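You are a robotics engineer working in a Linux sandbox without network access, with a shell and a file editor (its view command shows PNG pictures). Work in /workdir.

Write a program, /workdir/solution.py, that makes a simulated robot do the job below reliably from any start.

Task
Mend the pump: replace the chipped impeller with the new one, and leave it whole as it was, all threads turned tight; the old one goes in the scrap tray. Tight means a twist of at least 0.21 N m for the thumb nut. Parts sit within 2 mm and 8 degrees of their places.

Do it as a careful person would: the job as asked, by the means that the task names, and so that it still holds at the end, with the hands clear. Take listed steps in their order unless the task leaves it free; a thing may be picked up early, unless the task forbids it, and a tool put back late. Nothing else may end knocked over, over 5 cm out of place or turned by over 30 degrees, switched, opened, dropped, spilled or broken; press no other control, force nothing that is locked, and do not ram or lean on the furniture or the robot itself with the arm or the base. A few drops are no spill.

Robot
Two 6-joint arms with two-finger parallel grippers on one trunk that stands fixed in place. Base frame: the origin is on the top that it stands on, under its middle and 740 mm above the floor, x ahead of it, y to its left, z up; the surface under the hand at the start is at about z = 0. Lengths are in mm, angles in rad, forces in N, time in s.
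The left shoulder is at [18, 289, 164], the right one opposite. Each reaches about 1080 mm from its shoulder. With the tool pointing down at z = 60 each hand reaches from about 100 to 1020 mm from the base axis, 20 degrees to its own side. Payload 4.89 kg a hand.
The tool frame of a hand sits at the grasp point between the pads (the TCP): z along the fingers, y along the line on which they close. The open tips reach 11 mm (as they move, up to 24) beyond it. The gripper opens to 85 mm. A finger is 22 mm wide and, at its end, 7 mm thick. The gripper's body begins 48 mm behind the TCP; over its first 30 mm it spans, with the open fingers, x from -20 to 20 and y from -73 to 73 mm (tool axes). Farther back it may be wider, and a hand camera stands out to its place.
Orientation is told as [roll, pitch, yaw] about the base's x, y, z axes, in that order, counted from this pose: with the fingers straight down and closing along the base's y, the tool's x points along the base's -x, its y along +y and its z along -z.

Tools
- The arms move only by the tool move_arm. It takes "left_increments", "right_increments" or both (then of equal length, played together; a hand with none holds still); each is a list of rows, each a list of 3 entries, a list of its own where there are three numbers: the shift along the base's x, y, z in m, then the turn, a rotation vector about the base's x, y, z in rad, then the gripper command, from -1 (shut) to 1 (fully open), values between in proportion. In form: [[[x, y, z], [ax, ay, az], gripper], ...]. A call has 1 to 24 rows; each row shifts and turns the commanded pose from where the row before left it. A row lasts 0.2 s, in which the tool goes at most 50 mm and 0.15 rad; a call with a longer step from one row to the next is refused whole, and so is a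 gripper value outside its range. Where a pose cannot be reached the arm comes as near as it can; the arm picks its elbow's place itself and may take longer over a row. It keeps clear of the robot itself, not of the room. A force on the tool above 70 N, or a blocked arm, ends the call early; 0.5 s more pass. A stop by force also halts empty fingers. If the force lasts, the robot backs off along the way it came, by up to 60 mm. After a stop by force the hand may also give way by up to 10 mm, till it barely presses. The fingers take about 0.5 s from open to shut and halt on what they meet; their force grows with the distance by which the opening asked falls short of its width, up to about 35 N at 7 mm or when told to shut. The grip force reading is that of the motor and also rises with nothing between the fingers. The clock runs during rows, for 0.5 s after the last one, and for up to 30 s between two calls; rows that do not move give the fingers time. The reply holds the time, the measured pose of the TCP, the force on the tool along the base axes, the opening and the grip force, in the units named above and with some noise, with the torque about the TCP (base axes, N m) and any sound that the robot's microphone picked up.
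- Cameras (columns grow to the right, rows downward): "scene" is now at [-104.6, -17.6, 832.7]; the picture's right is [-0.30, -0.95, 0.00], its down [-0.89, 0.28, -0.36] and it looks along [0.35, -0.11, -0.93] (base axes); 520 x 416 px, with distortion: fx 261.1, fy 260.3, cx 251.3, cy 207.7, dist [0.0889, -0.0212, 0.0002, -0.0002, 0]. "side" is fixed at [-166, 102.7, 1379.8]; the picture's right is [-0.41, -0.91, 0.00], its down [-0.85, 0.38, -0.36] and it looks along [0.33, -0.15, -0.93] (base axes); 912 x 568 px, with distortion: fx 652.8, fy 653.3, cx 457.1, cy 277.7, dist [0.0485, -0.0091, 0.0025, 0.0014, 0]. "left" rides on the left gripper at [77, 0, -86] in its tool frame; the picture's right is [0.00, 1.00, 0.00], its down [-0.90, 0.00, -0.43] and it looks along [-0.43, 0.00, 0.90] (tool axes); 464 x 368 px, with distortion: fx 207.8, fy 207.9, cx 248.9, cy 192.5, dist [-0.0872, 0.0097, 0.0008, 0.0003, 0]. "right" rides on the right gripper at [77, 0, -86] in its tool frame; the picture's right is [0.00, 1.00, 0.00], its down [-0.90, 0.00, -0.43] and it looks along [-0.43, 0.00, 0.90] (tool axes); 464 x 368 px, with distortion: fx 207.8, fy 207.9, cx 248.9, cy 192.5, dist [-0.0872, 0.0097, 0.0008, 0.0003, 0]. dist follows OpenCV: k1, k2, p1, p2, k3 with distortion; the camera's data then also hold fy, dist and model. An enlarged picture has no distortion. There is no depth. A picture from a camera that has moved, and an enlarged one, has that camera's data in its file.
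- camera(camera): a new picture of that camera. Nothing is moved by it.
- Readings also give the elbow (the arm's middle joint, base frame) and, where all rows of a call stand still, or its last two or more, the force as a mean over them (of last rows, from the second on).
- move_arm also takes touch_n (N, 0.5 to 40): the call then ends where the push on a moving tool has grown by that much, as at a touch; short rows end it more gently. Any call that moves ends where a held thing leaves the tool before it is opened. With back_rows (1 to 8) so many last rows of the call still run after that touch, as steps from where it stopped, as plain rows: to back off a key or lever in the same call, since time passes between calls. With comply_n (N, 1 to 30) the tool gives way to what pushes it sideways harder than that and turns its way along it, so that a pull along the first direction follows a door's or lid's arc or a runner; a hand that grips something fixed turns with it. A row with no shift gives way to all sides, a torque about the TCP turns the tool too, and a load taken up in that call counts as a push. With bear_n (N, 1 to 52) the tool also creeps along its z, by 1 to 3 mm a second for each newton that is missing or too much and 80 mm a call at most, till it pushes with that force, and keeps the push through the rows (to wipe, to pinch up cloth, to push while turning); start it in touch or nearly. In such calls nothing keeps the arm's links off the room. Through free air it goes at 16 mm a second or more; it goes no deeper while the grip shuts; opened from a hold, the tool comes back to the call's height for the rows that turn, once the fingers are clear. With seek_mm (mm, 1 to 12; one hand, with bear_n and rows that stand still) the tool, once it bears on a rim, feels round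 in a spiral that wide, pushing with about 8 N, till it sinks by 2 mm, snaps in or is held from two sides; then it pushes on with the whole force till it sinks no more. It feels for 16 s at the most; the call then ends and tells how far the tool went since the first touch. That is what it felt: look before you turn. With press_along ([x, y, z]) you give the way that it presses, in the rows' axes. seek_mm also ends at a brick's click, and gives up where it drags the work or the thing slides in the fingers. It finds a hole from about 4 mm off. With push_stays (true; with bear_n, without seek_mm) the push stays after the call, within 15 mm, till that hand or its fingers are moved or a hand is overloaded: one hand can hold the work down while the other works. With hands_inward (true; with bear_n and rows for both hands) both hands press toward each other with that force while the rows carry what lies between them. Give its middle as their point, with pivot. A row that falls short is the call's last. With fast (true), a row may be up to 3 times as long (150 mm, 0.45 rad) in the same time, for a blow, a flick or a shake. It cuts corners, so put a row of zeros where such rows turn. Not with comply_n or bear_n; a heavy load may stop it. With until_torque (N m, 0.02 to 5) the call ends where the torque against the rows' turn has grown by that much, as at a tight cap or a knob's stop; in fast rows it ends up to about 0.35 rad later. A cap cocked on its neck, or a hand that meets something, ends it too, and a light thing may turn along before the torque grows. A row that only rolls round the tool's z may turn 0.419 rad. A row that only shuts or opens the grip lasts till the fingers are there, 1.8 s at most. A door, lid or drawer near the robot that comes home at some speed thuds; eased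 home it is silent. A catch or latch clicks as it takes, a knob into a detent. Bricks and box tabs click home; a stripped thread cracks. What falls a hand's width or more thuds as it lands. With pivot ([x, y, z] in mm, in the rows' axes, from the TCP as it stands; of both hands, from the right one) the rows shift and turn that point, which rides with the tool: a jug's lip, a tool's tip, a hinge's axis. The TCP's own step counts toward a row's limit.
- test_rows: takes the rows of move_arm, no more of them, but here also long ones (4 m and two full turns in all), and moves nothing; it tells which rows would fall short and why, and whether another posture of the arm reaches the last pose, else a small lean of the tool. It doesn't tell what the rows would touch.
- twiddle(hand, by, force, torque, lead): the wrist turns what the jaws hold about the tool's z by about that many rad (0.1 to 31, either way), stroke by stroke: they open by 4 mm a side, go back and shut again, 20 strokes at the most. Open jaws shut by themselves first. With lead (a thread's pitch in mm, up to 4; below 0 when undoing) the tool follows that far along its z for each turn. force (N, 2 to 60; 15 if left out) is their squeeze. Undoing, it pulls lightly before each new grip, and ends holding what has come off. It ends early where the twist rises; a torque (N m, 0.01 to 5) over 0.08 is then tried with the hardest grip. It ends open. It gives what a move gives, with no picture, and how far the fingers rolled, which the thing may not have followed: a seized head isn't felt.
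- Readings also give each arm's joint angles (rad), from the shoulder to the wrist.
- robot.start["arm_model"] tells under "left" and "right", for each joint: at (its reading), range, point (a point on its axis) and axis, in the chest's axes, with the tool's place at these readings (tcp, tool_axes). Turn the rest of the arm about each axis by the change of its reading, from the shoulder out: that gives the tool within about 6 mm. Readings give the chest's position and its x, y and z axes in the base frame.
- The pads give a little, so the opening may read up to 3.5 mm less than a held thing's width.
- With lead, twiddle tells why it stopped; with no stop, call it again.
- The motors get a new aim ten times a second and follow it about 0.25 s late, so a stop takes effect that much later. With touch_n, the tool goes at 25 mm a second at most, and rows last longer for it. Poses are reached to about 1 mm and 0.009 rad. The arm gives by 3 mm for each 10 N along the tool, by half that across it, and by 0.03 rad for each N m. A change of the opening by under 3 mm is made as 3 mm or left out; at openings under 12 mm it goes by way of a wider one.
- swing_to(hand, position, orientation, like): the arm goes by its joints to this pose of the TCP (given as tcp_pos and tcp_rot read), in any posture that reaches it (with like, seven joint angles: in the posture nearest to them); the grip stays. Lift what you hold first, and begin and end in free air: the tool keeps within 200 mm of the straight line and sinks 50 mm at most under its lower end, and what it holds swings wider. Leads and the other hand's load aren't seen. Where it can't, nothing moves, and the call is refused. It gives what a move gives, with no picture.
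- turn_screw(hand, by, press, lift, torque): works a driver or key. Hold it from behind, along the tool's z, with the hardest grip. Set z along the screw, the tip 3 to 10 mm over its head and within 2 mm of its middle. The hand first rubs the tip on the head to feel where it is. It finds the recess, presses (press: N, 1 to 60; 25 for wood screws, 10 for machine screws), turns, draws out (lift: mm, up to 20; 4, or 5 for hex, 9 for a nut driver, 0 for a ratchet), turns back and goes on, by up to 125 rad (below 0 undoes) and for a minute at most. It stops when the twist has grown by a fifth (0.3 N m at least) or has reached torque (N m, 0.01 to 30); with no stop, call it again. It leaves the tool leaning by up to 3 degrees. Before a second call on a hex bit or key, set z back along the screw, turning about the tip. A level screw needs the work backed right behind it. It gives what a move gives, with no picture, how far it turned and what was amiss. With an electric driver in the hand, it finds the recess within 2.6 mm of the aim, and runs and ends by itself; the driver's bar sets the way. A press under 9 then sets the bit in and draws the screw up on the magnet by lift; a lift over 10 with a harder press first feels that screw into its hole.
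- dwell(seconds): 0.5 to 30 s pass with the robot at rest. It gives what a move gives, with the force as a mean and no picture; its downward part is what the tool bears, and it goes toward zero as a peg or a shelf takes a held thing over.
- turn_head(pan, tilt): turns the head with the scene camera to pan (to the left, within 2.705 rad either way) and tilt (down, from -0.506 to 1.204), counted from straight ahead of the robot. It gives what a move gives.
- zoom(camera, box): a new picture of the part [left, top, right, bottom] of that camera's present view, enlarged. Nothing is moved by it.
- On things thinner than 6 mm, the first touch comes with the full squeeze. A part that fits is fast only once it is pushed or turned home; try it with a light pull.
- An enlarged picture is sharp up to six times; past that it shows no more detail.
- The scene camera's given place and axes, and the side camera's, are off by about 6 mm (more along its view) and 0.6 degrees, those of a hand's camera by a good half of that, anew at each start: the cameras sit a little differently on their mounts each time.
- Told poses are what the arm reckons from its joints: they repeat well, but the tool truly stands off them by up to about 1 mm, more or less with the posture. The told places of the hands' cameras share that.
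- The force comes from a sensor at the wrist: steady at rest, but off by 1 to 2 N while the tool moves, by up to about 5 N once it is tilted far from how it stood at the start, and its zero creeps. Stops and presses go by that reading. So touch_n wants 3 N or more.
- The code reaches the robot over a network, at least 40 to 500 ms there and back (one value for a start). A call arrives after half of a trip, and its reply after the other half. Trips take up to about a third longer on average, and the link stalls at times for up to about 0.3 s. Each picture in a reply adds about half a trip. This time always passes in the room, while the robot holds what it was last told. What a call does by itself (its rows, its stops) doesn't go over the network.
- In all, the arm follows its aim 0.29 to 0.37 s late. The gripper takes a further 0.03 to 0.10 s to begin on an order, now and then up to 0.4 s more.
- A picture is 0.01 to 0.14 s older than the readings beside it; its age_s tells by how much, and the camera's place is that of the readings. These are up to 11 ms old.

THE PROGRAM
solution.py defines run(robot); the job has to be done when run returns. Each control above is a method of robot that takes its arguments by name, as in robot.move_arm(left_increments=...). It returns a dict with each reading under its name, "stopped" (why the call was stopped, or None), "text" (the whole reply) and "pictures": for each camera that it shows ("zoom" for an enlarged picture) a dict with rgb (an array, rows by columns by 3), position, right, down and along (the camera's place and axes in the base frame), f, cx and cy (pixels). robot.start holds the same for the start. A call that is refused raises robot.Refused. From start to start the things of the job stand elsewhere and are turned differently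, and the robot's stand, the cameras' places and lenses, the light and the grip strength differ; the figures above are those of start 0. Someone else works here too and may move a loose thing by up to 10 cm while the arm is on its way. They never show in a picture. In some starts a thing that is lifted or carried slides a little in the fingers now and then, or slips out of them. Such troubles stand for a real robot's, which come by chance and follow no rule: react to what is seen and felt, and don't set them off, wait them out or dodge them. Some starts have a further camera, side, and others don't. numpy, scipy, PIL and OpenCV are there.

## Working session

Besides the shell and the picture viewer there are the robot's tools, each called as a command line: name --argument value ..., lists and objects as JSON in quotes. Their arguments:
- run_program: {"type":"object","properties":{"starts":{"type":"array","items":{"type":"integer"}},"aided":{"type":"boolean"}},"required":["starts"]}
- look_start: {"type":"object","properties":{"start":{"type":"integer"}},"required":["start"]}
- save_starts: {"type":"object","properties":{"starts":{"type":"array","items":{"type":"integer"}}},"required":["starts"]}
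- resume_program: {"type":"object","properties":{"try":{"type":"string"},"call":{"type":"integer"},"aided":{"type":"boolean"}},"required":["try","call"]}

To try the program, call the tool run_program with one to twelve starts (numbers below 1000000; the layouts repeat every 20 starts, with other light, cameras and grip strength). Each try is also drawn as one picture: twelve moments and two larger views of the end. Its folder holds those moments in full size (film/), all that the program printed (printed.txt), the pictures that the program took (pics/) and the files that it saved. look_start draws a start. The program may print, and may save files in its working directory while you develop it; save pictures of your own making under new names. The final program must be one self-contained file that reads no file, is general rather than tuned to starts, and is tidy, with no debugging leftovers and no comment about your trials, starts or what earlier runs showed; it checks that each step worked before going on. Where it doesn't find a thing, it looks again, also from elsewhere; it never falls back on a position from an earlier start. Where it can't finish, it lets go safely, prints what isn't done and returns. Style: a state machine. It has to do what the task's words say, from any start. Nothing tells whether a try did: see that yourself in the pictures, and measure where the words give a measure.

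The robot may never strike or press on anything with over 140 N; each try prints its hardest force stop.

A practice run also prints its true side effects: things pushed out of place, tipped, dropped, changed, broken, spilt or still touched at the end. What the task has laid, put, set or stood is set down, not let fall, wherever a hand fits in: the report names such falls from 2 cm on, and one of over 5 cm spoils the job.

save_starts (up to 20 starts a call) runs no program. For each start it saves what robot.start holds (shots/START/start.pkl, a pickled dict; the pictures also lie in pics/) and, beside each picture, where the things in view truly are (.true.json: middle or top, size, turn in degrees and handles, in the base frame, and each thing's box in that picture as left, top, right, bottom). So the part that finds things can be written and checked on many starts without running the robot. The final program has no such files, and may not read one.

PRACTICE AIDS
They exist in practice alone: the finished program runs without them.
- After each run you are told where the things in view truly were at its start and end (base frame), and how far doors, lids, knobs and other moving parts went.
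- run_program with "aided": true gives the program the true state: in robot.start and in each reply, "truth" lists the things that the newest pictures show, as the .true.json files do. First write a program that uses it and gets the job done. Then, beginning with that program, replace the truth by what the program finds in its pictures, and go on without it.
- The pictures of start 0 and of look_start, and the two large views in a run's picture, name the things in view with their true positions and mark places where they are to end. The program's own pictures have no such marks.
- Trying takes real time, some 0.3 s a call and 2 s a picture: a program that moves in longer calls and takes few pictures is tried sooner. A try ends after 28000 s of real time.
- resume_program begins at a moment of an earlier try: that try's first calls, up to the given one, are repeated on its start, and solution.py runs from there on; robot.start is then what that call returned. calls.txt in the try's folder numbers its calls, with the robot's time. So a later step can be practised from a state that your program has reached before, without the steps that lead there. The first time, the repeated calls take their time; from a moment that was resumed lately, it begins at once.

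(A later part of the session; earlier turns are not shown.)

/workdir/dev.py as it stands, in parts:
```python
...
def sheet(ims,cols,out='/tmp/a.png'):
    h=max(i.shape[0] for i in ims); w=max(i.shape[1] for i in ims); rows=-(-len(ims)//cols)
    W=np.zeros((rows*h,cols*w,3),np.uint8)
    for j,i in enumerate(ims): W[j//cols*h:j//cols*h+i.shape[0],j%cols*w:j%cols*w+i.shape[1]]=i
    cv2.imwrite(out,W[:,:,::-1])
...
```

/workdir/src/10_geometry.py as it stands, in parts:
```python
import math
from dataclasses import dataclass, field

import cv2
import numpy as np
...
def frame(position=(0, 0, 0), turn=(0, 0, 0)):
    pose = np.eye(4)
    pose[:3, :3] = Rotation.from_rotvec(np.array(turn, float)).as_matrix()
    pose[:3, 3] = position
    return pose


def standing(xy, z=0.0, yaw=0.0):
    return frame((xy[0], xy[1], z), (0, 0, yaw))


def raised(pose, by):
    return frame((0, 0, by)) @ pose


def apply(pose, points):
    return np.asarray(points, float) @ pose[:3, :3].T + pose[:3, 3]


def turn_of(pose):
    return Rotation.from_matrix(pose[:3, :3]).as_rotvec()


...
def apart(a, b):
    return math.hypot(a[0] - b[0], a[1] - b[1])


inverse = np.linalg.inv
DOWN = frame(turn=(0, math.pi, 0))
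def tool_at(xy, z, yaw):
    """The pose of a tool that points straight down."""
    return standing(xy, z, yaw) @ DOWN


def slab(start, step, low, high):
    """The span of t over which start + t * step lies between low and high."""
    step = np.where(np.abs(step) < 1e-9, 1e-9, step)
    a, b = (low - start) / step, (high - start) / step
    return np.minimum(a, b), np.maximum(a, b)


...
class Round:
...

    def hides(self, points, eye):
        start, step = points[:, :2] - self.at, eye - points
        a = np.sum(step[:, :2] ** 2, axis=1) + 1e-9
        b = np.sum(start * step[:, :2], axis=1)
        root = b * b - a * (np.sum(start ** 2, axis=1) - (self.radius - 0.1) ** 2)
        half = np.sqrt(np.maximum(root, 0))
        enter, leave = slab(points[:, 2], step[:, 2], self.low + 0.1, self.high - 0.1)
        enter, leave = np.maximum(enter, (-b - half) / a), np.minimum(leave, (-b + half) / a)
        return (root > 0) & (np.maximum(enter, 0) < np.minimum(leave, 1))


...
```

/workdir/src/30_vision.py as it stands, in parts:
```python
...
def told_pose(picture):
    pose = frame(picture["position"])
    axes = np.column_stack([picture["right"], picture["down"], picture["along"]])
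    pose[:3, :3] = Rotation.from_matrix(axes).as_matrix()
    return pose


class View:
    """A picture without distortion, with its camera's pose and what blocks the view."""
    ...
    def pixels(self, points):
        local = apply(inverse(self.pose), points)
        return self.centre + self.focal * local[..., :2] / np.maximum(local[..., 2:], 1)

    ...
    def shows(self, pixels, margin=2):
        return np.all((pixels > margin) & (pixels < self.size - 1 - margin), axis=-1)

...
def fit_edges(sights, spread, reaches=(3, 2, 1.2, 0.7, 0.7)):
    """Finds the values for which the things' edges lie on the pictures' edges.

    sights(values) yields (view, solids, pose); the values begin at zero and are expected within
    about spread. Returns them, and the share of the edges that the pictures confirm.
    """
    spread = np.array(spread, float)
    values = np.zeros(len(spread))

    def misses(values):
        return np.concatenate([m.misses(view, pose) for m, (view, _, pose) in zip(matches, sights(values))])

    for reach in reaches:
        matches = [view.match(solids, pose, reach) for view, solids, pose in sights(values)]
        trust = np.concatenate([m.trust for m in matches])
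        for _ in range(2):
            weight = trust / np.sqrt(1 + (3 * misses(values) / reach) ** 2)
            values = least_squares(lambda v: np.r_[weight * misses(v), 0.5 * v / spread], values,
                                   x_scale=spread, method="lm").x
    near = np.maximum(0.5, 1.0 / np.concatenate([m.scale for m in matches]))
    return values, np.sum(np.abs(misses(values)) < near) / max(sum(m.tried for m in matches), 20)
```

```bash
cd /workdir && head -32 runs/012_start0/printed.txt | cut -c1-250
```

```text
rel t 578.1 right [265.8, -26.9, 125.9] [-0.003, 0.003, -0.419] F [0.3, 0.1, 0.3] [0.38, -0.02, 0.51] T [-0.04, 0.04, 0.01] w 37.9 0.0 J6 1.201 STOP 
   TRUE thumb nut [339.0, -90.0, 14.0] -176.0 0 [0.0, 28.0]
   TRUE thumb nut [266.0, -27.0, 104.0] 35.0 0 [90.0, 118.0]
twiddle 0.3 t 590.6 right [265.9, -27.0, 126.0] [-0.002, 0.003, -0.448] F [0.4, 0.0, -0.1] [0.42, 0.16, -0.06] T [-0.02, 0.07, 0.02] w 41.2 0.1 J6 1.229 STOP the twist at the wrist rose to the torque asked for
    + fingers rolled 0.0
    + strokes 2
    12.5 99]
fingers rolled: 0.0
strokes: 2
stopped: the twist at the wrist rose to the torque asked for
   TRUE thumb nut [339.0, -90.0, 14.0] -176.0 0 [0.0, 28.0]
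   TRUE thumb nut [266.0, -27.0, 104.0] 31.0 0 [90.0, 118.0]
twiddle 0.3 t 602.3 right [265.9, -27.0, 126.3] [-0.002, 0.003, -0.45] F [0.8, 0.9, 0.2] [0.52, 0.52, 0.08] T [-0.15, 0.13, 0.02] w 41.2 0.1 J6 1.23 STOP the twist at the wrist rose to the torque asked for
    + fingers rolled 0.0
    + strokes 2
    11.699999999999932 99]
fingers rolled: 0.0
strokes: 2
stopped: the twist at the wrist rose to the torque asked for
   TRUE thumb nut [339.0, -90.0, 14.0] -176.0 0 [0.0, 28.0]
   TRUE thumb nut [266.0, -27.0, 104.0] 31.0 0 [90.0, 118.0]
twiddle 0.4 t 614.2 right [265.9, -27.0, 126.5] [0.0, 0.003, -0.487] F [0.3, 0.8, -0.1] [0.39, 0.86, -0.23] T [-0.12, 0.04, 0.02] w 41.2 0.1 J6 1.267 STOP the twist at the wrist rose to the torque asked for
    + fingers rolled 0.0
    + strokes 2
    11.900000000000091 99]
fingers rolled: 0.0
strokes: 2
stopped: the twist at the wrist rose to the torque asked for
   TRUE thumb nut [339.0, -90.0, 14.0] -176.0 0 [0.0, 28.0]
   TRUE thumb nut [266.0, -27.0, 104.0] 30.0 0 [90.0, 118.0]
twiddle 0.6 t 630.5 right [265.7, -26.8, 126.1] [0.0, 0.004, -0.928] F [0.1, 0.2, 0.0] [0.44, 0.29, 0.17] T [-0.05, 0.02, 0.02] w 41.2 0.1 J6 1.709 STOP 
    + fingers rolled 1.501
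```

```bash
cd /workdir && cat > /tmp/t.py <<'E'
import sys; sys.path.insert(0,'/workdir')
from dev import *
ims=[]
xs=np.arange(900,-400,-5.); ys=np.arange(1300,-1000,-5.)
G=np.stack(np.broadcast_arrays(xs[:,None],ys[None],0.),-1)
for s in range(20):
    st=pickle.load(open(f'shots/{s}/start.pkl','rb'))
    out=np.zeros(G.shape,np.uint8)
    for c in ('scene','side'):
        if c in st['pictures']:
            v=View(st['pictures'][c]); P=v.pixels(G).astype(np.float32); m=v.shows(P)
            out[m]=cv2.remap(v.rgb,P[...,0],P[...,1],cv2.INTER_LINEAR)[m]
    for y in (700,800,900,-700): cv2.line(out,(int((1300-y)/5),150),(int((1300-y)/5),190),(255,0,255),1)
    cv2.putText(out,str(s),(4,16),0,.6,(255,0,255),2)
    ims.append(out)
sheet(ims,4)
E
python /tmp/t.py
```

```text
(no output)
```

View /tmp/a.png

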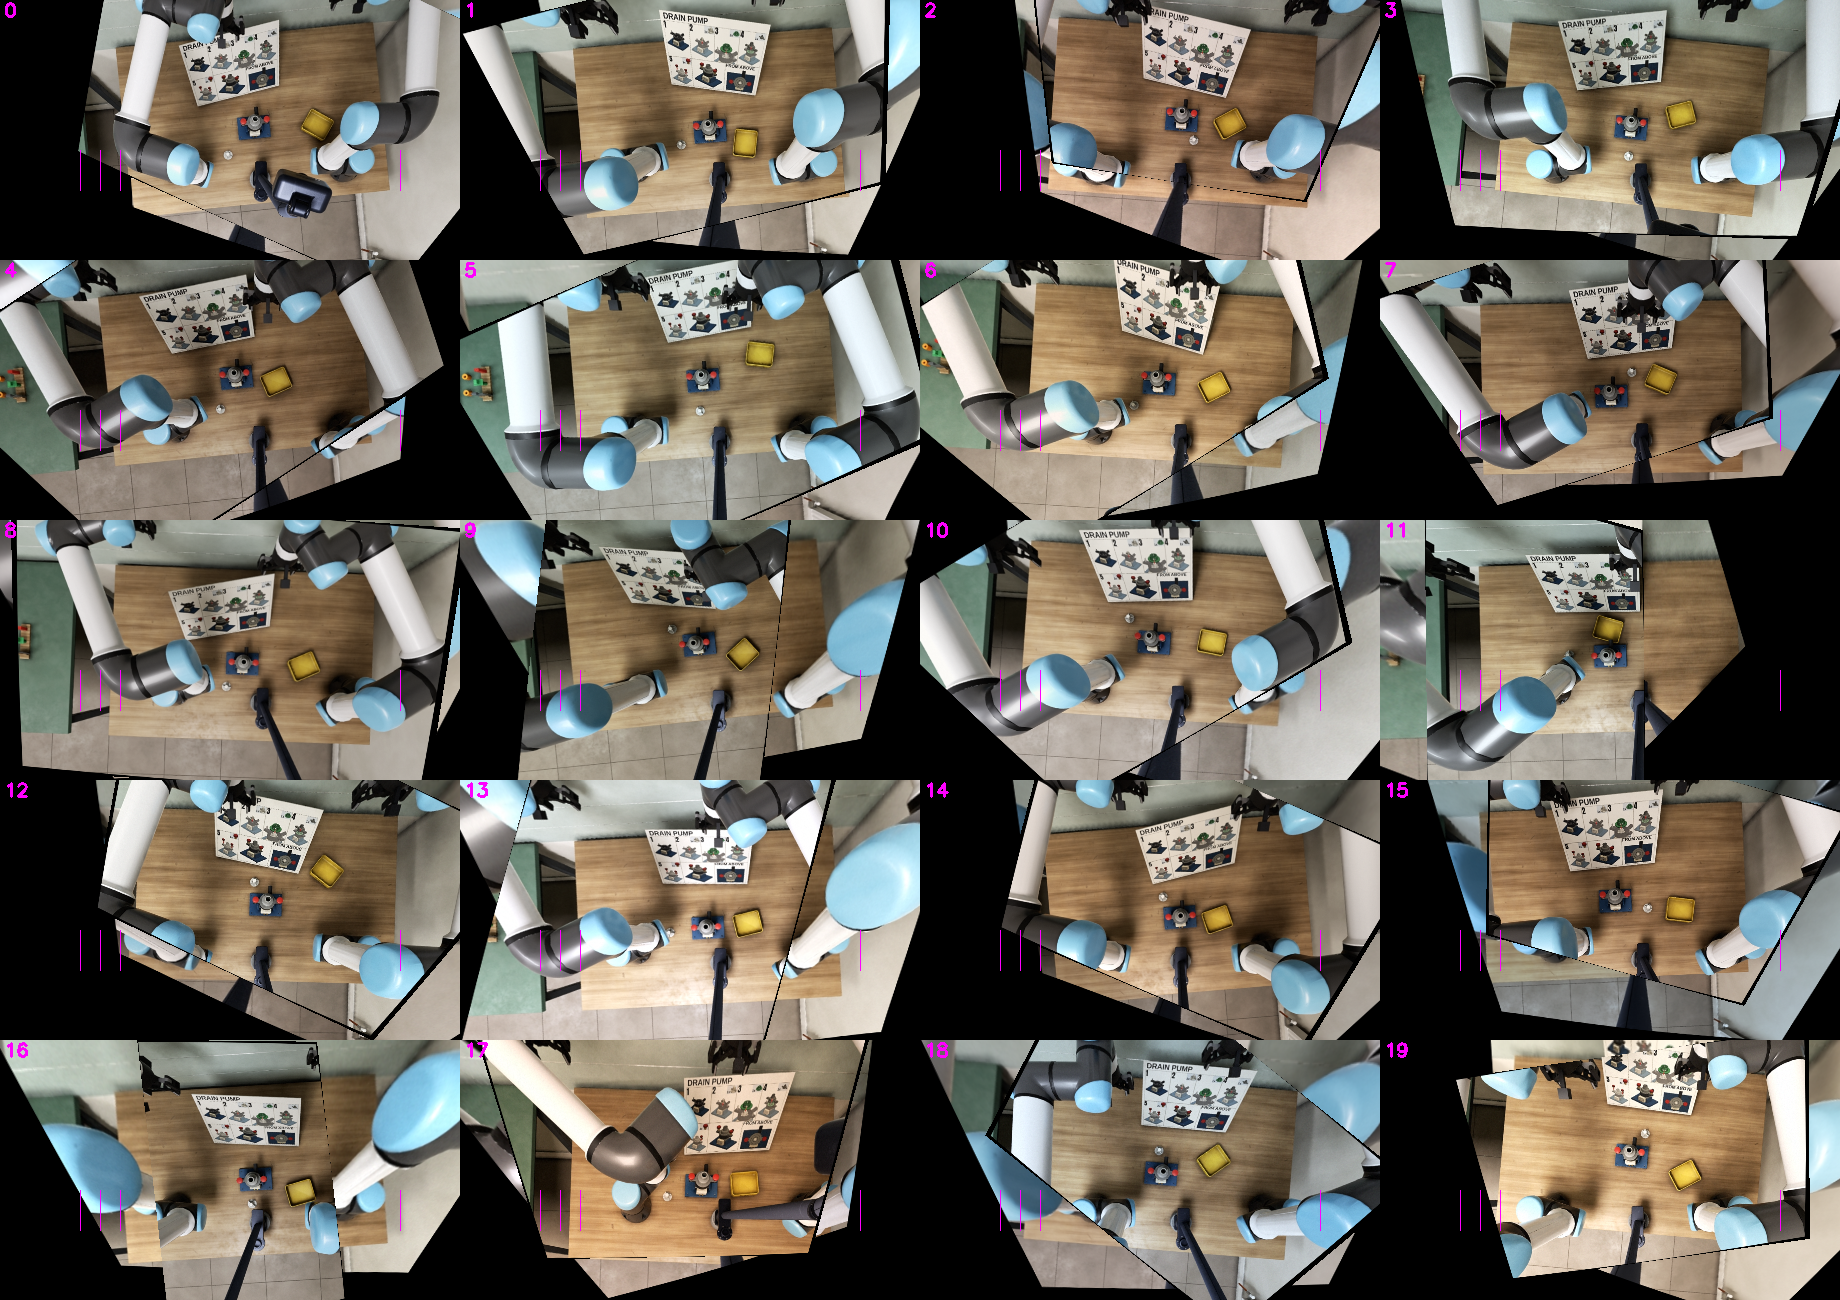

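```bash
cd /workdir && cat > /tmp/t.py <<'E'
import sys; sys.path.insert(0,'/workdir')
from dev import *
st=pickle.load(open('shots/0/start.pkl','rb')); v=View(st['pictures']['scene'])
ims=[]
xs=np.arange(900,-700,-4.); ys=np.arange(200,-1400,-4.)
for s in (0,7,8,10,17,18,3,15):
  for z in (-740.,):
    G=np.stack(np.broadcast_arrays(xs[:,None],ys[None],z),-1)
    st=pickle.load(open(f'shots/{s}/start.pkl','rb'))
    out=np.zeros(G.shape,np.uint8)
    for c in ('scene','side'):
        if c in st['pictures']:
            v=View(st['pictures'][c]); P=v.pixels(G).astype(np.float32); m=v.shows(P)
            out[m]=cv2.remap(v.rgb,P[...,0],P[...,1],cv2.INTER_LINEAR)[m]
    for y in (-600,-700,-800,-900): cv2.line(out,(int((200-y)/4),200),(int((200-y)/4),400),(255,0,255),1)
    cv2.line(out,(0,225),(400,225),(255,0,255),1)
    cv2.putText(out,str(s),(4,16),0,.6,(255,0,255),2)
    ims.append(out)
sheet(ims,4)
E
python /tmp/t.py
```

```text
(no output)
```

View /tmp/a.png

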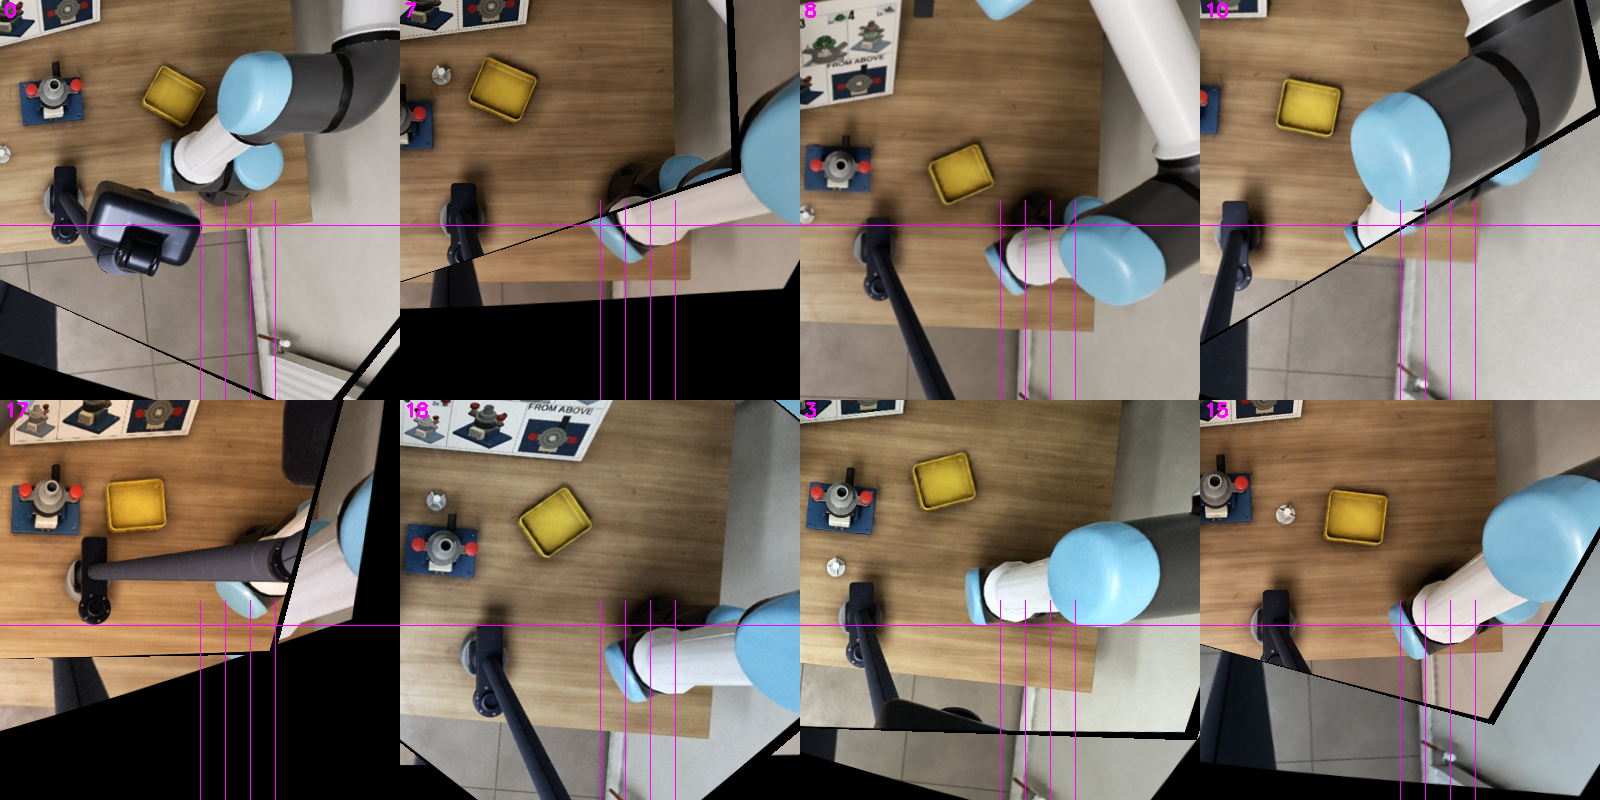

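```bash
cd /workdir && python - <<'E'
p='src/10_geometry.py'; s=open(p).read()
s=s.replace('''    def hides(self, points, eye):
        start, step = points[:, :2] - self.at''','''    def distance(self, points):
        outside = np.linalg.norm(points[:, :2] - self.at, axis=1) - self.radius
        return np.max([outside, self.low - points[:, 2], points[:, 2] - self.high], axis=0)

    def hides(self, points, eye):
        start, step = points[:, :2] - self.at''')
s=s.replace('''    def hides(self, points, eye):
        enter, leave = slab(points, eye - points, self.low + 0.1, self.high - 0.1)
        return np.maximum(enter.max(axis=1), 0) < np.minimum(leave.min(axis=1), 1)
''','''    def distance(self, points):
        return np.maximum(self.low - points, points - self.high).max(axis=1)

    def hides(self, points, eye):
        enter, leave = slab(points, eye - points, self.low + 0.1, self.high - 0.1)
        return np.maximum(enter.max(axis=1), 0) < np.minimum(leave.min(axis=1), 1)


class Bulk(Block):
    """A rough box that takes up room, but whose edges are not looked for."""

    def edges(self, eye):
        return [(np.zeros((0, 3)), np.zeros((0, 3)))]


def wireframe(solids):
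    return np.vstack([points[::2] for solid in solids for points, _ in solid.rims])
''')
s=s.replace("from dataclasses import dataclass, field\n","from dataclasses import dataclass\nfrom enum import Enum, auto\n")
open(p,'w').write(s)
E
cat > src/40_hand.py <<'E'
# ---------------------------------------------------------------------------
# An arm
# ---------------------------------------------------------------------------

FULL_OPENING = 85.0
MOST_ROWS = 24
WRIST = (0, 0, -242)  # the wrist's middle in the tool frame
WRIST_ASIDE = 133  # how far the wrist stands beside the plane of the upper arm
ROLL_LIMIT = 2.85


class Trouble(Exception):
    """A step did not go as it should."""


class Hand:
    """One arm. Rows add to the commanded pose, which is followed here as the aim."""

    def __init__(self, robot, side):
        self.robot, self.side = robot, side
        self.base = np.add(robot.start["chest position"], robot.start["arm_model"][side]["point"][0])[:2]
        self.read(robot.start)
        self.aim, self.opening = self.pose, FULL_OPENING

    def read(self, reply):
        turn = Rotation.from_euler("xyz", reply[f"{self.side}_tcp_rot"]).as_rotvec()
        self.pose = frame(reply[f"{self.side}_tcp_pos"], turn) @ DOWN
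        self.width = reply[f"{self.side}_gripper_width"]
        self.stopped = reply["stopped"] or ""

    @property
    def holding(self):
        return self.opening == 0 and self.width > 4

    def roll_at(self, pose):
        """The angle of the last joint at a pose."""
        x, y = apply(pose, WRIST)[:2] - self.base
        aside = math.asin(min(1, WRIST_ASIDE / math.hypot(x, y)))
        heading = math.atan2(y, x) + (aside if self.side == "left" else -aside)
        zero = np.cross(pose[:3, 2], (math.sin(heading), -math.cos(heading), 0))
        return math.atan2(-zero @ pose[:3, 1], zero @ pose[:3, 0])

    def rolled(self, pose, roll):
        return pose @ frame(turn=(0, 0, roll - self.roll_at(pose)))

    def rows(self, start, end, pace, swing):
        """Rows along a straight line, turning the way round that the last joint allows."""
        lean = Rotation.align_vectors([end[:3, 2]], [start[:3, 2]])[0].as_rotvec()
        shift, first, last = end[:3, 3] - start[:3, 3], self.roll_at(start), self.roll_at(end)

        def part_way(share):
            pose = frame(turn=share * lean) @ start
            pose[:3, 3] = start[:3, 3] + share * shift
            return self.rolled(pose, first + share * (last - first))

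        count = max(1, math.ceil(np.linalg.norm(shift) / pace))
        while True:
            poses = [part_way(i / count) for i in range(count + 1)]
            turns = [turn_of(b @ inverse(a)) for a, b in zip(poses, poses[1:])]
            if abs(last - first) < 2 * count and np.linalg.norm(turns, axis=1).max() <= swing:
                return [self.row(shift / count, turn) for turn in turns]
            count += 1

    def row(self, shift=(0, 0, 0), turn=(0, 0, 0)):
        return [[float(v) / 1000 for v in shift], [float(v) for v in turn],
                float(2 * self.opening / FULL_OPENING - 1)]

    def play(self, rows, **options):
        for first in range(0, len(rows), MOST_ROWS):
            part = {f"{self.side}_increments": rows[first:first + MOST_ROWS]}
            self.read(self.robot.move_arm(**part, **options))
            if self.stopped:
                break

    def move(self, pose, pace=45, swing=0.14, rest=0, **options):
        """Goes to a pose at so many mm and rad a row; tells whether nothing stopped it."""
        start = self.aim
        self.play(self.rows(start, pose, pace, swing) + [self.row()] * rest, **options)
        self.aim = pose
        if self.stopped and "touch_n" in options:
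            way = pose[:3, 3] - start[:3, 3]
            self.aim = frame(way * ((self.pose - pose)[:3, 3] @ way) / max(way @ way, 1e-9)) @ pose
        elif self.stopped:
            self.aim = self.pose
        return not self.stopped

    def fly(self, pose):
        """Moves through free air, where the readings also keep the aim true."""
        for _ in range(2):
            if not self.move(pose, swing=0.35, rest=1, fast=True):
                raise Trouble(self.stopped)
            error = inverse(self.aim) @ self.pose
            if np.linalg.norm(error[:3, 3]) < 3 and np.linalg.norm(turn_of(error)) < 0.025:
                self.aim = self.aim @ frame(0.25 * error[:3, 3], 0.25 * turn_of(error))
                return
            self.aim = self.pose
        raise Trouble("the arm falls short of where it is sent")

    def feel(self, pose, pace=2.5, force=3):
        """Creeps towards a pose; tells whether it met something."""
        return not self.move(pose, pace, touch_n=force)

    def press(self, force, rows, **options):
        self.play([self.row()] * rows, bear_n=force, press_along=[0, 0, -1], **options)
        self.aim = self.pose

    def grip(self, opening):
        self.opening = min(opening, FULL_OPENING)
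        self.play([self.row()])

    def reaches(self, *poses):
        rows = [row for start, end in zip((self.aim, *poses), poses) for row in self.rows(start, end, 1000, 2)]
        reply = self.robot.test_rows(**{f"{self.side}_increments": rows})
        return "fall short" not in reply["text"]


E
cat > /tmp/probe.py <<'E'
import pickle
def run(robot):
    L=Hand(robot,'left'); R=Hand(robot,'right'); out={}
    for b in (0.3,1.2,2.1):
        L.fly(L.rolled(tool_at(L.base+430*np.array([math.cos(b),math.sin(b)]),560,0),0))
    def snap(tag,point=None,rad=0):
        if point is None:
            r=robot.camera(camera='right'); pic=r['pictures']['right']; out['mount']=inverse(R.pose)@told_pose(pic)
        else:
            l=apply(inverse(R.pose@out['mount']),point); u,v=248.9+207.8*l[0]/l[2],192.5+207.8*l[1]/l[2]; a=207.8*rad/l[2]
            r=robot.zoom(camera='right',box=[int(max(0,u-1.25*a)),int(max(0,v-a)),int(min(464,u+1.25*a)),int(min(368,v+a))]); pic=r['pictures']['zoom']
        out[tag]=dict(pic=pic,pose=R.pose,width=R.width,truth=r.get('truth'))
        for t in r['truth']: T[t['name']]=t
    T={t['name']:t for t in robot.start['truth']}
    R.fly(tool_at((260,30),400,0)); snap('survey0')
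    P=standing(T['pump cover']['centre'],0,math.radians(T['pump cover']['yaw']+90))
    R.fly(P@tool_at((0,0),180,0)); snap('cal0',apply(P,(0,0,70)),80)
    for y in (-54,54):
        a=P@tool_at((0,y),127.5,0); R.opening=36
        rows=R.rows(R.aim,raised(R.rolled(a,2.85),60),1000,2)+R.rows(raised(R.rolled(a,2.85),60),R.rolled(a,2.85),1000,2)+R.rows(R.rolled(a,2.85),R.rolled(a,-2.85),1000,.41)
        print('spin',y,robot.test_rows(right_increments=rows)['text'][:200])
    R.opening=85
    R.fly(P@tool_at((0,0),180,math.pi)); snap('cal1',apply(P,(0,0,70)),80)
    R.fly(raised(R.aim,200)); R.fly(tool_at((300,120),400,math.pi)); snap('survey1')
    N=T['new impeller']['centre']; R.opening=36
    print('new',N,[int(R.reaches(tool_at(N,195,a),tool_at(N,42,a))) for a in np.arange(-3,5)*math.pi/4])
    Tr=T['pump scrap']['top']; b=math.atan2(Tr[1]+420,Tr[0]-60)
    for yaw,pitch in ((0,0),(b,.25),(b,.5),(b+math.pi,-.25),(b+math.pi,-.5)):
        a=standing(Tr,30,yaw)@frame(turn=(0,pitch,0))@frame((0,0,20))@DOWN
        print('tray',Tr,round(yaw,2),pitch,int(apart(apply(a,WRIST),R.base)),round(R.roll_at(a),2),R.reaches(raised(a,140),a))
    R.opening=85
    for a in (0,math.pi/2,math.pi):
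        if R.reaches(tool_at(N,400,a),tool_at(N,195,a)):
            R.fly(tool_at(N,400,a)); R.fly(tool_at(N,195,a)); snap('new',N,55); break
    out['T']=T
    pickle.dump(out,open('probe.pkl','wb'))
E
cat src/[1-4]*.py /tmp/probe.py > solution.py
```

```text
(no output)
```

run_program --starts '[31,37]' --aided true

```text
start 31: the program ran to its end; ended at 28 s after 30 calls; force stops 0; side effects: none; picture: runs/013_start31/film.png
truly, at the start (base frame, mm): new impeller middle [234.0, 354.0, 16.0], turned -87.0 degrees; fluff strainer middle [230.0, 150.0, 91.0], turned -88.0 degrees; pump cover middle [230.0, 150.0, 108.0], turned -88.0 degrees; thumb nut middle [228.0, 204.0, 104.0], turned -88.0 degrees; thumb nut middle [232.0, 96.0, 104.0], turned -88.0 degrees; chipped impeller middle [230.0, 150.0, 80.0], turned -88.0 degrees; pump scrap top [360.0, 159.0, 4.0], turned 74.0 degrees; pump leaflet middle [546.0, 215.0, 133.0], turned -89.0 degrees; scrap tray middle [360.0, 159.0, 14.0], turned 74.0 degrees
truly, at the end (base frame, mm): new impeller middle [234.0, 354.0, 16.0], turned -87.0 degrees; fluff strainer middle [230.0, 150.0, 91.0], turned -88.0 degrees; pump cover middle [230.0, 150.0, 108.0], turned -88.0 degrees; thumb nut middle [228.0, 204.0, 104.0], turned -88.0 degrees; thumb nut middle [232.0, 96.0, 104.0], turned -88.0 degrees; chipped impeller middle [230.0, 150.0, 80.0], turned -88.0 degrees; pump scrap top [360.0, 159.0, 4.0], turned 74.0 degrees; scrap tray middle [360.0, 159.0, 14.0], turned 74.0 degrees; pump leaflet middle [546.0, 215.0, 133.0], turned -89.0 degrees
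spin -54 every row is in reach
spin 54 every row is in reach
new [234.0, 354.0, 16.0] [1, 1, 1, 1, 1, 1, 1, 1]
tray [360.0, 159.0, 4.0] 0 0 652 0.89 True
tray [360.0, 159.0, 4.0] 1.09 0.25 716 -0.18 True
tray [360.0, 159.0, 4.0] 1.09 0.5 777 -0.15 True
tray [360.0, 159.0, 4.0] 4.23 -0.25 716 2.96 True
tray [360.0, 159.0, 4.0] 4.23 -0.5 777 2.99 True

start 37: the program ran to its end; ended at 27 s after 31 calls; force stops 0; side effects: none; picture: runs/013_start37/film.png
truly, at the start (base frame, mm): new impeller middle [117.0, 264.0, 16.0], turned -66.0 degrees; fluff strainer middle [168.0, 96.0, 91.0], turned -92.0 degrees; pump cover middle [168.0, 96.0, 108.0], turned -92.0 degrees; thumb nut middle [170.0, 150.0, 104.0], turned -92.0 degrees; thumb nut middle [166.0, 42.0, 104.0], turned -92.0 degrees; chipped impeller middle [168.0, 96.0, 80.0], turned -92.0 degrees; pump scrap top [174.0, -114.0, 4.0], turned -85.0 degrees; pump leaflet middle [432.0, -25.0, 133.0], turned -87.0 degrees
truly, at the end (base frame, mm): new impeller middle [117.0, 264.0, 16.0], turned -66.0 degrees; pump cover middle [168.0, 96.0, 108.0], turned -92.0 degrees; thumb nut middle [170.0, 150.0, 104.0], turned -92.0 degrees; thumb nut middle [166.0, 42.0, 104.0], turned -92.0 degrees; chipped impeller middle [168.0, 96.0, 80.0], turned -92.0 degrees; pump scrap top [174.0, -114.0, 4.0], turned -85.0 degrees; scrap tray middle [174.0, -114.0, 14.0], turned -85.0 degrees; pump leaflet middle [432.0, -25.0, 133.0], turned -87.0 degrees
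spin -54 every row is in reach
spin 54 every row is in reach
new [117.0, 264.0, 16.0] [1, 0, 1, 1, 1, 1, 1, 1]
tray [174.0, -114.0, 4.0] 0 0 326 0.79 True
tray [174.0, -114.0, 4.0] 1.21 0.25 391 -0.34 True
tray [174.0, -114.0, 4.0] 1.21 0.5 452 -0.26 True
tray [174.0, -114.0, 4.0] 4.36 -0.25 391 2.8 True
tray [174.0, -114.0, 4.0] 4.36 -0.5 452 2.88 True
```

run_program --starts '[20,21,22,23,24,25,26,27,28]' --aided true

```text
start 20: the program ran to its end; ended at 28 s after 31 calls; force stops 0; side effects: none; picture: runs/014_start20/film.png
truly, at the start (base frame, mm): new impeller middle [125.0, 156.0, 16.0], turned -28.0 degrees; pump cover middle [261.0, 27.0, 108.0], turned -85.0 degrees; thumb nut middle [256.0, 80.0, 104.0], turned -85.0 degrees; thumb nut middle [266.0, -27.0, 104.0], turned -85.0 degrees; chipped impeller middle [261.0, 27.0, 80.0], turned -85.0 degrees; pump scrap top [268.0, -287.0, 4.0], turned -120.0 degrees; pump leaflet middle [513.0, 126.0, 133.0], turned -76.0 degrees; scrap tray middle [268.0, -287.0, 14.0], turned -120.0 degrees
truly, at the end (base frame, mm): new impeller middle [125.0, 156.0, 16.0], turned -28.0 degrees; pump cover middle [261.0, 27.0, 108.0], turned -85.0 degrees; thumb nut middle [256.0, 80.0, 104.0], turned -85.0 degrees; thumb nut middle [266.0, -27.0, 104.0], turned -85.0 degrees; chipped impeller middle [261.0, 27.0, 80.0], turned -85.0 degrees; pump scrap top [268.0, -287.0, 4.0], turned -120.0 degrees; pump leaflet middle [513.0, 126.0, 133.0], turned -76.0 degrees
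spin -54 every row is in reach
spin 54 every row is in reach
new [125.0, 156.0, 16.0] [1, 1, 1, 1, 1, 1, 1, 1]
tray [268.0, -287.0, 4.0] 0 0 246 -0.0 True
tray [268.0, -287.0, 4.0] 0.57 0.25 311 -0.43 True
tray [268.0, -287.0, 4.0] 0.57 0.5 372 -0.32 True
tray [268.0, -287.0, 4.0] 3.71 -0.25 311 2.71 True
tray [268.0, -287.0, 4.0] 3.71 -0.5 372 2.82 True

start 21: the program ran to its end; ended at 28 s after 31 calls; force stops 0; side effects: none; picture: runs/014_start21/film.png
truly, at the start (base frame, mm): new impeller middle [174.0, 191.0, 16.0], turned -177.0 degrees; fluff strainer middle [239.0, 47.0, 91.0], turned -86.0 degrees; pump cover middle [239.0, 47.0, 108.0], turned -86.0 degrees; thumb nut middle [235.0, 101.0, 104.0], turned -86.0 degrees; thumb nut middle [243.0, -7.0, 104.0], turned -86.0 degrees; chipped impeller middle [239.0, 47.0, 80.0], turned -86.0 degrees; pump scrap top [176.0, -125.0, 4.0], turned -6.0 degrees; pump leaflet middle [540.0, 15.0, 133.0], turned -98.0 degrees
truly, at the end (base frame, mm): new impeller middle [174.0, 191.0, 16.0], turned -177.0 degrees; pump cover middle [239.0, 47.0, 108.0], turned -86.0 degrees; thumb nut middle [235.0, 101.0, 104.0], turned -86.0 degrees; thumb nut middle [243.0, -7.0, 104.0], turned -86.0 degrees; chipped impeller middle [239.0, 47.0, 80.0], turned -86.0 degrees; pump scrap top [176.0, -125.0, 4.0], turned -6.0 degrees; scrap tray middle [176.0, -125.0, 14.0], turned -6.0 degrees; pump leaflet middle [540.0, 15.0, 133.0], turned -98.0 degrees
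spin -54 every row is in reach
spin 54 every row is in reach
new [174.0, 191.0, 16.0] [1, 1, 1, 1, 1, 1, 1, 1]
tray [176.0, -125.0, 4.0] 0 0 317 0.76 True
tray [176.0, -125.0, 4.0] 1.2 0.25 381 -0.35 True
tray [176.0, -125.0, 4.0] 1.2 0.5 442 -0.27 True
tray [176.0, -125.0, 4.0] 4.34 -0.25 381 2.8 True
tray [176.0, -125.0, 4.0] 4.34 -0.5 442 2.87 True

start 22: the program ran to its end; ended at 31 s after 31 calls; force stops 0; side effects: none; picture: runs/014_start22/film.png
truly, at the start (base frame, mm): new impeller middle [196.0, -66.0, 16.0], turned 97.0 degrees; pump cover middle [298.0, -6.0, 108.0], turned -94.0 degrees; thumb nut middle [302.0, 48.0, 104.0], turned -94.0 degrees; thumb nut middle [294.0, -60.0, 104.0], turned -94.0 degrees; chipped impeller middle [298.0, -6.0, 80.0], turned -94.0 degrees; pump scrap top [273.0, -241.0, 4.0], turned -62.0 degrees; pump leaflet middle [549.0, -43.0, 133.0], turned -103.0 degrees; scrap tray middle [273.0, -241.0, 14.0], turned -62.0 degrees
truly, at the end (base frame, mm): new impeller middle [196.0, -66.0, 16.0], turned 97.0 degrees; pump cover middle [298.0, -6.0, 108.0], turned -94.0 degrees; thumb nut middle [302.0, 48.0, 104.0], turned -94.0 degrees; thumb nut middle [294.0, -60.0, 104.0], turned -94.0 degrees; chipped impeller middle [298.0, -6.0, 80.0], turned -94.0 degrees; pump scrap top [273.0, -241.0, 4.0], turned -62.0 degrees; scrap tray middle [273.0, -241.0, 14.0], turned -62.0 degrees; pump leaflet middle [549.0, -43.0, 133.0], turned -103.0 degrees
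spin -54 every row is in reach
spin 54 every row is in reach
new [196.0, -66.0, 16.0] [0, 1, 1, 1, 1, 1, 1, 1]
tray [273.0, -241.0, 4.0] 0 0 278 0.2 True
tray [273.0, -241.0, 4.0] 0.7 0.25 343 -0.39 True
tray [273.0, -241.0, 4.0] 0.7 0.5 403 -0.3 True
tray [273.0, -241.0, 4.0] 3.84 -0.25 343 2.76 True
tray [273.0, -241.0, 4.0] 3.84 -0.5 403 2.84 True

start 23: the program ran to its end; ended at 35 s after 31 calls; force stops 0; side effects: none; picture: runs/014_start23/film.png
truly, at the start (base frame, mm): new impeller middle [122.0, 56.0, 16.0], turned -86.0 degrees; pump cover middle [263.0, 44.0, 108.0], turned -96.0 degrees; thumb nut middle [269.0, 97.0, 104.0], turned -96.0 degrees; thumb nut middle [257.0, -10.0, 104.0], turned -96.0 degrees; chipped impeller middle [263.0, 44.0, 80.0], turned -96.0 degrees; pump scrap top [321.0, -200.0, 4.0], turned -76.0 degrees; pump leaflet middle [567.0, 113.0, 133.0], turned -84.0 degrees; scrap tray middle [321.0, -200.0, 14.0], turned -76.0 degrees
truly, at the end (base frame, mm): new impeller middle [122.0, 56.0, 16.0], turned -86.0 degrees; pump cover middle [263.0, 44.0, 108.0], turned -96.0 degrees; thumb nut middle [269.0, 97.0, 104.0], turned -96.0 degrees; thumb nut middle [257.0, -10.0, 104.0], turned -96.0 degrees; chipped impeller middle [263.0, 44.0, 80.0], turned -96.0 degrees; pump scrap top [321.0, -200.0, 4.0], turned -76.0 degrees; scrap tray middle [321.0, -200.0, 14.0], turned -76.0 degrees
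spin -54 every row is in reach
spin 54 every row is in reach
new [122.0, 56.0, 16.0] [1, 1, 1, 1, 1, 1, 1, 1]
tray [321.0, -200.0, 4.0] 0 0 341 0.3 True
tray [321.0, -200.0, 4.0] 0.7 0.25 406 -0.32 True
tray [321.0, -200.0, 4.0] 0.7 0.5 466 -0.26 True
tray [321.0, -200.0, 4.0] 3.84 -0.25 406 2.82 True
tray [321.0, -200.0, 4.0] 3.84 -0.5 466 2.89 True

start 24: the program ran to its end; ended at 24 s after 31 calls; force stops 0; side effects: none; picture: runs/014_start24/film.png
truly, at the start (base frame, mm): new impeller middle [154.0, 192.0, 16.0], turned -175.0 degrees; pump cover middle [311.0, 112.0, 108.0], turned -84.0 degrees; thumb nut middle [306.0, 165.0, 104.0], turned -84.0 degrees; thumb nut middle [316.0, 58.0, 104.0], turned -84.0 degrees; pump scrap top [287.0, -84.0, 4.0], turned -67.0 degrees; pump leaflet middle [567.0, 245.0, 133.0], turned -79.0 degrees
truly, at the end (base frame, mm): new impeller middle [154.0, 192.0, 16.0], turned -175.0 degrees; pump cover middle [311.0, 112.0, 108.0], turned -84.0 degrees; thumb nut middle [306.0, 165.0, 104.0], turned -84.0 degrees; thumb nut middle [316.0, 58.0, 104.0], turned -84.0 degrees; pump scrap top [287.0, -84.0, 4.0], turned -67.0 degrees; scrap tray middle [287.0, -84.0, 14.0], turned -67.0 degrees; pump leaflet middle [567.0, 245.0, 133.0], turned -79.0 degrees
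spin -54 every row is in reach
spin 54 every row is in reach
new [154.0, 192.0, 16.0] [1, 1, 1, 1, 1, 1, 1, 1]
tray [287.0, -84.0, 4.0] 0 0 405 0.64 True
tray [287.0, -84.0, 4.0] 0.98 0.25 470 -0.28 True
tray [287.0, -84.0, 4.0] 0.98 0.5 530 -0.22 True
tray [287.0, -84.0, 4.0] 4.12 -0.25 470 2.86 True
tray [287.0, -84.0, 4.0] 4.12 -0.5 530 2.92 True

start 25: the program ran to its end; ended at 25 s after 31 calls; force stops 0; side effects: none; picture: runs/014_start25/film.png
truly, at the start (base frame, mm): new impeller middle [150.0, 96.0, 16.0], turned -141.0 degrees; pump cover middle [302.0, 81.0, 108.0], turned -85.0 degrees; thumb nut middle [297.0, 135.0, 104.0], turned -85.0 degrees; thumb nut middle [306.0, 28.0, 104.0], turned -85.0 degrees; chipped impeller middle [302.0, 81.0, 80.0], turned -85.0 degrees; pump scrap top [426.0, -196.0, 4.0], turned -96.0 degrees; pump leaflet middle [623.0, 69.0, 133.0], turned -79.0 degrees; scrap tray middle [426.0, -196.0, 14.0], turned -96.0 degrees
truly, at the end (base frame, mm): new impeller middle [150.0, 96.0, 16.0], turned -141.0 degrees; pump cover middle [302.0, 81.0, 108.0], turned -85.0 degrees; thumb nut middle [297.0, 135.0, 104.0], turned -85.0 degrees; thumb nut middle [306.0, 28.0, 104.0], turned -85.0 degrees; chipped impeller middle [302.0, 81.0, 80.0], turned -85.0 degrees; pump scrap top [426.0, -196.0, 4.0], turned -96.0 degrees; scrap tray middle [426.0, -196.0, 14.0], turned -96.0 degrees
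spin -54 every row is in reach
spin 54 every row is in reach
new [150.0, 96.0, 16.0] [1, 1, 1, 1, 1, 1, 1, 1]
tray [426.0, -196.0, 4.0] 0 0 429 0.23 True
tray [426.0, -196.0, 4.0] 0.55 0.25 494 -0.26 True
tray [426.0, -196.0, 4.0] 0.55 0.5 554 -0.21 True
tray [426.0, -196.0, 4.0] 3.69 -0.25 494 2.88 True
tray [426.0, -196.0, 4.0] 3.69 -0.5 554 2.93 True

start 26: the program ran to its end; ended at 26 s after 31 calls; force stops 0; side effects: none; picture: runs/014_start26/film.png
truly, at the start (base frame, mm): new impeller middle [181.0, 234.0, 16.0], turned 106.0 degrees; fluff strainer middle [288.0, 107.0, 91.0], turned -94.0 degrees; pump cover middle [288.0, 107.0, 108.0], turned -94.0 degrees; thumb nut middle [292.0, 161.0, 104.0], turned -94.0 degrees; thumb nut middle [285.0, 54.0, 104.0], turned -94.0 degrees; chipped impeller middle [288.0, 107.0, 80.0], turned -94.0 degrees; pump scrap top [262.0, -161.0, 4.0], turned -64.0 degrees; pump leaflet middle [584.0, 62.0, 133.0], turned -107.0 degrees
truly, at the end (base frame, mm): new impeller middle [181.0, 234.0, 16.0], turned 106.0 degrees; pump cover middle [288.0, 107.0, 108.0], turned -94.0 degrees; thumb nut middle [292.0, 161.0, 104.0], turned -94.0 degrees; thumb nut middle [285.0, 54.0, 104.0], turned -94.0 degrees; chipped impeller middle [288.0, 107.0, 80.0], turned -94.0 degrees; pump scrap top [262.0, -161.0, 4.0], turned -64.0 degrees; pump leaflet middle [584.0, 62.0, 133.0], turned -107.0 degrees; scrap tray middle [262.0, -161.0, 14.0], turned -64.0 degrees
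spin -54 every row is in reach
spin 54 every row is in reach
new [181.0, 234.0, 16.0] [1, 1, 1, 1, 1, 1, 1, 1]
tray [262.0, -161.0, 4.0] 0 0 328 0.49 True
tray [262.0, -161.0, 4.0] 0.91 0.25 393 -0.34 True
tray [262.0, -161.0, 4.0] 0.91 0.5 454 -0.26 True
tray [262.0, -161.0, 4.0] 4.05 -0.25 393 2.81 True
tray [262.0, -161.0, 4.0] 4.05 -0.5 454 2.88 True

start 27: the program ran to its end; ended at 28 s after 31 calls; force stops 0; side effects: none; picture: runs/014_start27/film.png
truly, at the start (base frame, mm): new impeller middle [338.0, 47.0, 16.0], turned -62.0 degrees; fluff strainer middle [219.0, 148.0, 91.0], turned -89.0 degrees; pump cover middle [219.0, 148.0, 108.0], turned -89.0 degrees; thumb nut middle [218.0, 202.0, 104.0], turned -89.0 degrees; thumb nut middle [220.0, 94.0, 104.0], turned -89.0 degrees; chipped impeller middle [219.0, 148.0, 80.0], turned -89.0 degrees; pump scrap top [298.0, -93.0, 4.0], turned -113.0 degrees; pump leaflet middle [526.0, 70.0, 133.0], turned -83.0 degrees; scrap tray middle [298.0, -93.0, 14.0], turned -113.0 degrees
truly, at the end (base frame, mm): new impeller middle [338.0, 47.0, 16.0], turned -62.0 degrees; fluff strainer middle [219.0, 148.0, 91.0], turned -89.0 degrees; pump cover middle [219.0, 148.0, 108.0], turned -89.0 degrees; thumb nut middle [218.0, 202.0, 104.0], turned -89.0 degrees; thumb nut middle [220.0, 94.0, 104.0], turned -89.0 degrees; chipped impeller middle [219.0, 148.0, 80.0], turned -89.0 degrees; pump scrap top [298.0, -93.0, 4.0], turned -113.0 degrees; pump leaflet middle [526.0, 70.0, 133.0], turned -83.0 degrees; scrap tray middle [298.0, -93.0, 14.0], turned -113.0 degrees
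spin -54 every row is in reach
spin 54 every row is in reach
new [338.0, 47.0, 16.0] [0, 1, 1, 1, 1, 1, 1, 1]
tray [298.0, -93.0, 4.0] 0 0 404 0.61 True
tray [298.0, -93.0, 4.0] 0.94 0.25 469 -0.28 True
tray [298.0, -93.0, 4.0] 0.94 0.5 530 -0.22 True
tray [298.0, -93.0, 4.0] 4.08 -0.25 469 2.86 True
tray [298.0, -93.0, 4.0] 4.08 -0.5 530 2.92 True

start 28: the program ran to its end; ended at 24 s after 31 calls; force stops 0; side effects: none; picture: runs/014_start28/film.png
truly, at the start (base frame, mm): new impeller middle [78.0, 166.0, 16.0], turned -103.0 degrees; pump cover middle [190.0, 87.0, 108.0], turned -92.0 degrees; thumb nut middle [193.0, 141.0, 104.0], turned -92.0 degrees; thumb nut middle [188.0, 33.0, 104.0], turned -92.0 degrees; chipped impeller middle [190.0, 87.0, 80.0], turned -92.0 degrees; pump scrap top [174.0, -212.0, 4.0], turned -67.0 degrees; pump leaflet middle [436.0, 173.0, 133.0], turned -81.0 degrees
truly, at the end (base frame, mm): new impeller middle [78.0, 166.0, 16.0], turned -103.0 degrees; pump cover middle [190.0, 87.0, 108.0], turned -92.0 degrees; thumb nut middle [193.0, 141.0, 104.0], turned -92.0 degrees; thumb nut middle [188.0, 33.0, 104.0], turned -92.0 degrees; chipped impeller middle [190.0, 87.0, 80.0], turned -92.0 degrees; pump scrap top [174.0, -212.0, 4.0], turned -67.0 degrees; pump leaflet middle [436.0, 173.0, 133.0], turned -81.0 degrees; scrap tray middle [174.0, -212.0, 14.0], turned -67.0 degrees
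spin -54 every row is in reach
spin 54 every row is in reach
new [78.0, 166.0, 16.0] [1, 1, 1, 1, 1, 1, 1, 1]
tray [174.0, -212.0, 4.0] 0 0 237 0.47 True
tray [174.0, -212.0, 4.0] 1.07 0.25 302 -0.44 True
tray [174.0, -212.0, 4.0] 1.07 0.5 362 -0.33 True
tray [174.0, -212.0, 4.0] 4.21 -0.25 302 2.7 True
tray [174.0, -212.0, 4.0] 4.21 -0.5 362 2.81 True
```

```bash
cd /workdir; mkdir -p data/probe; for f in runs/*/probe.pkl; do n=$(echo $f | sed 's/.*start\([0-9]*\).*/\1/'); cp $f data/probe/$n.pkl; done; ls data/probe
```

```text
20.pkl
21.pkl
22.pkl
23.pkl
24.pkl
25.pkl
26.pkl
27.pkl
28.pkl
31.pkl
37.pkl
```

```bash
cd /workdir && cat > /tmp/t.py <<'E'
import sys; sys.path.insert(0,'/workdir')
from dev import *
D={int(f.split('/')[-1][:-4]):pickle.load(open(f,'rb')) for f in sorted(glob.glob('data/probe/*.pkl'))}
sheet([View(d['survey0']['pic']).rgb for d in D.values()]+[View(D[31]['survey1']['pic']).rgb]+[D[s]['new']['pic']['rgb'] for s in (23,28,31,37)],4)
E
python /tmp/t.py
```

```text
Traceback (most recent call last):
  File "/tmp/t.py", line 4, in <module>
    sheet([View(d['survey0']['pic']).rgb for d in D.values()]+[View(D[31]['survey1']['pic']).rgb]+[D[s]['new']['pic']['rgb'] for s in (23,28,31,37)],4)
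                                                                                                   ~~~~^^^^^^^
KeyError: 'new'
```

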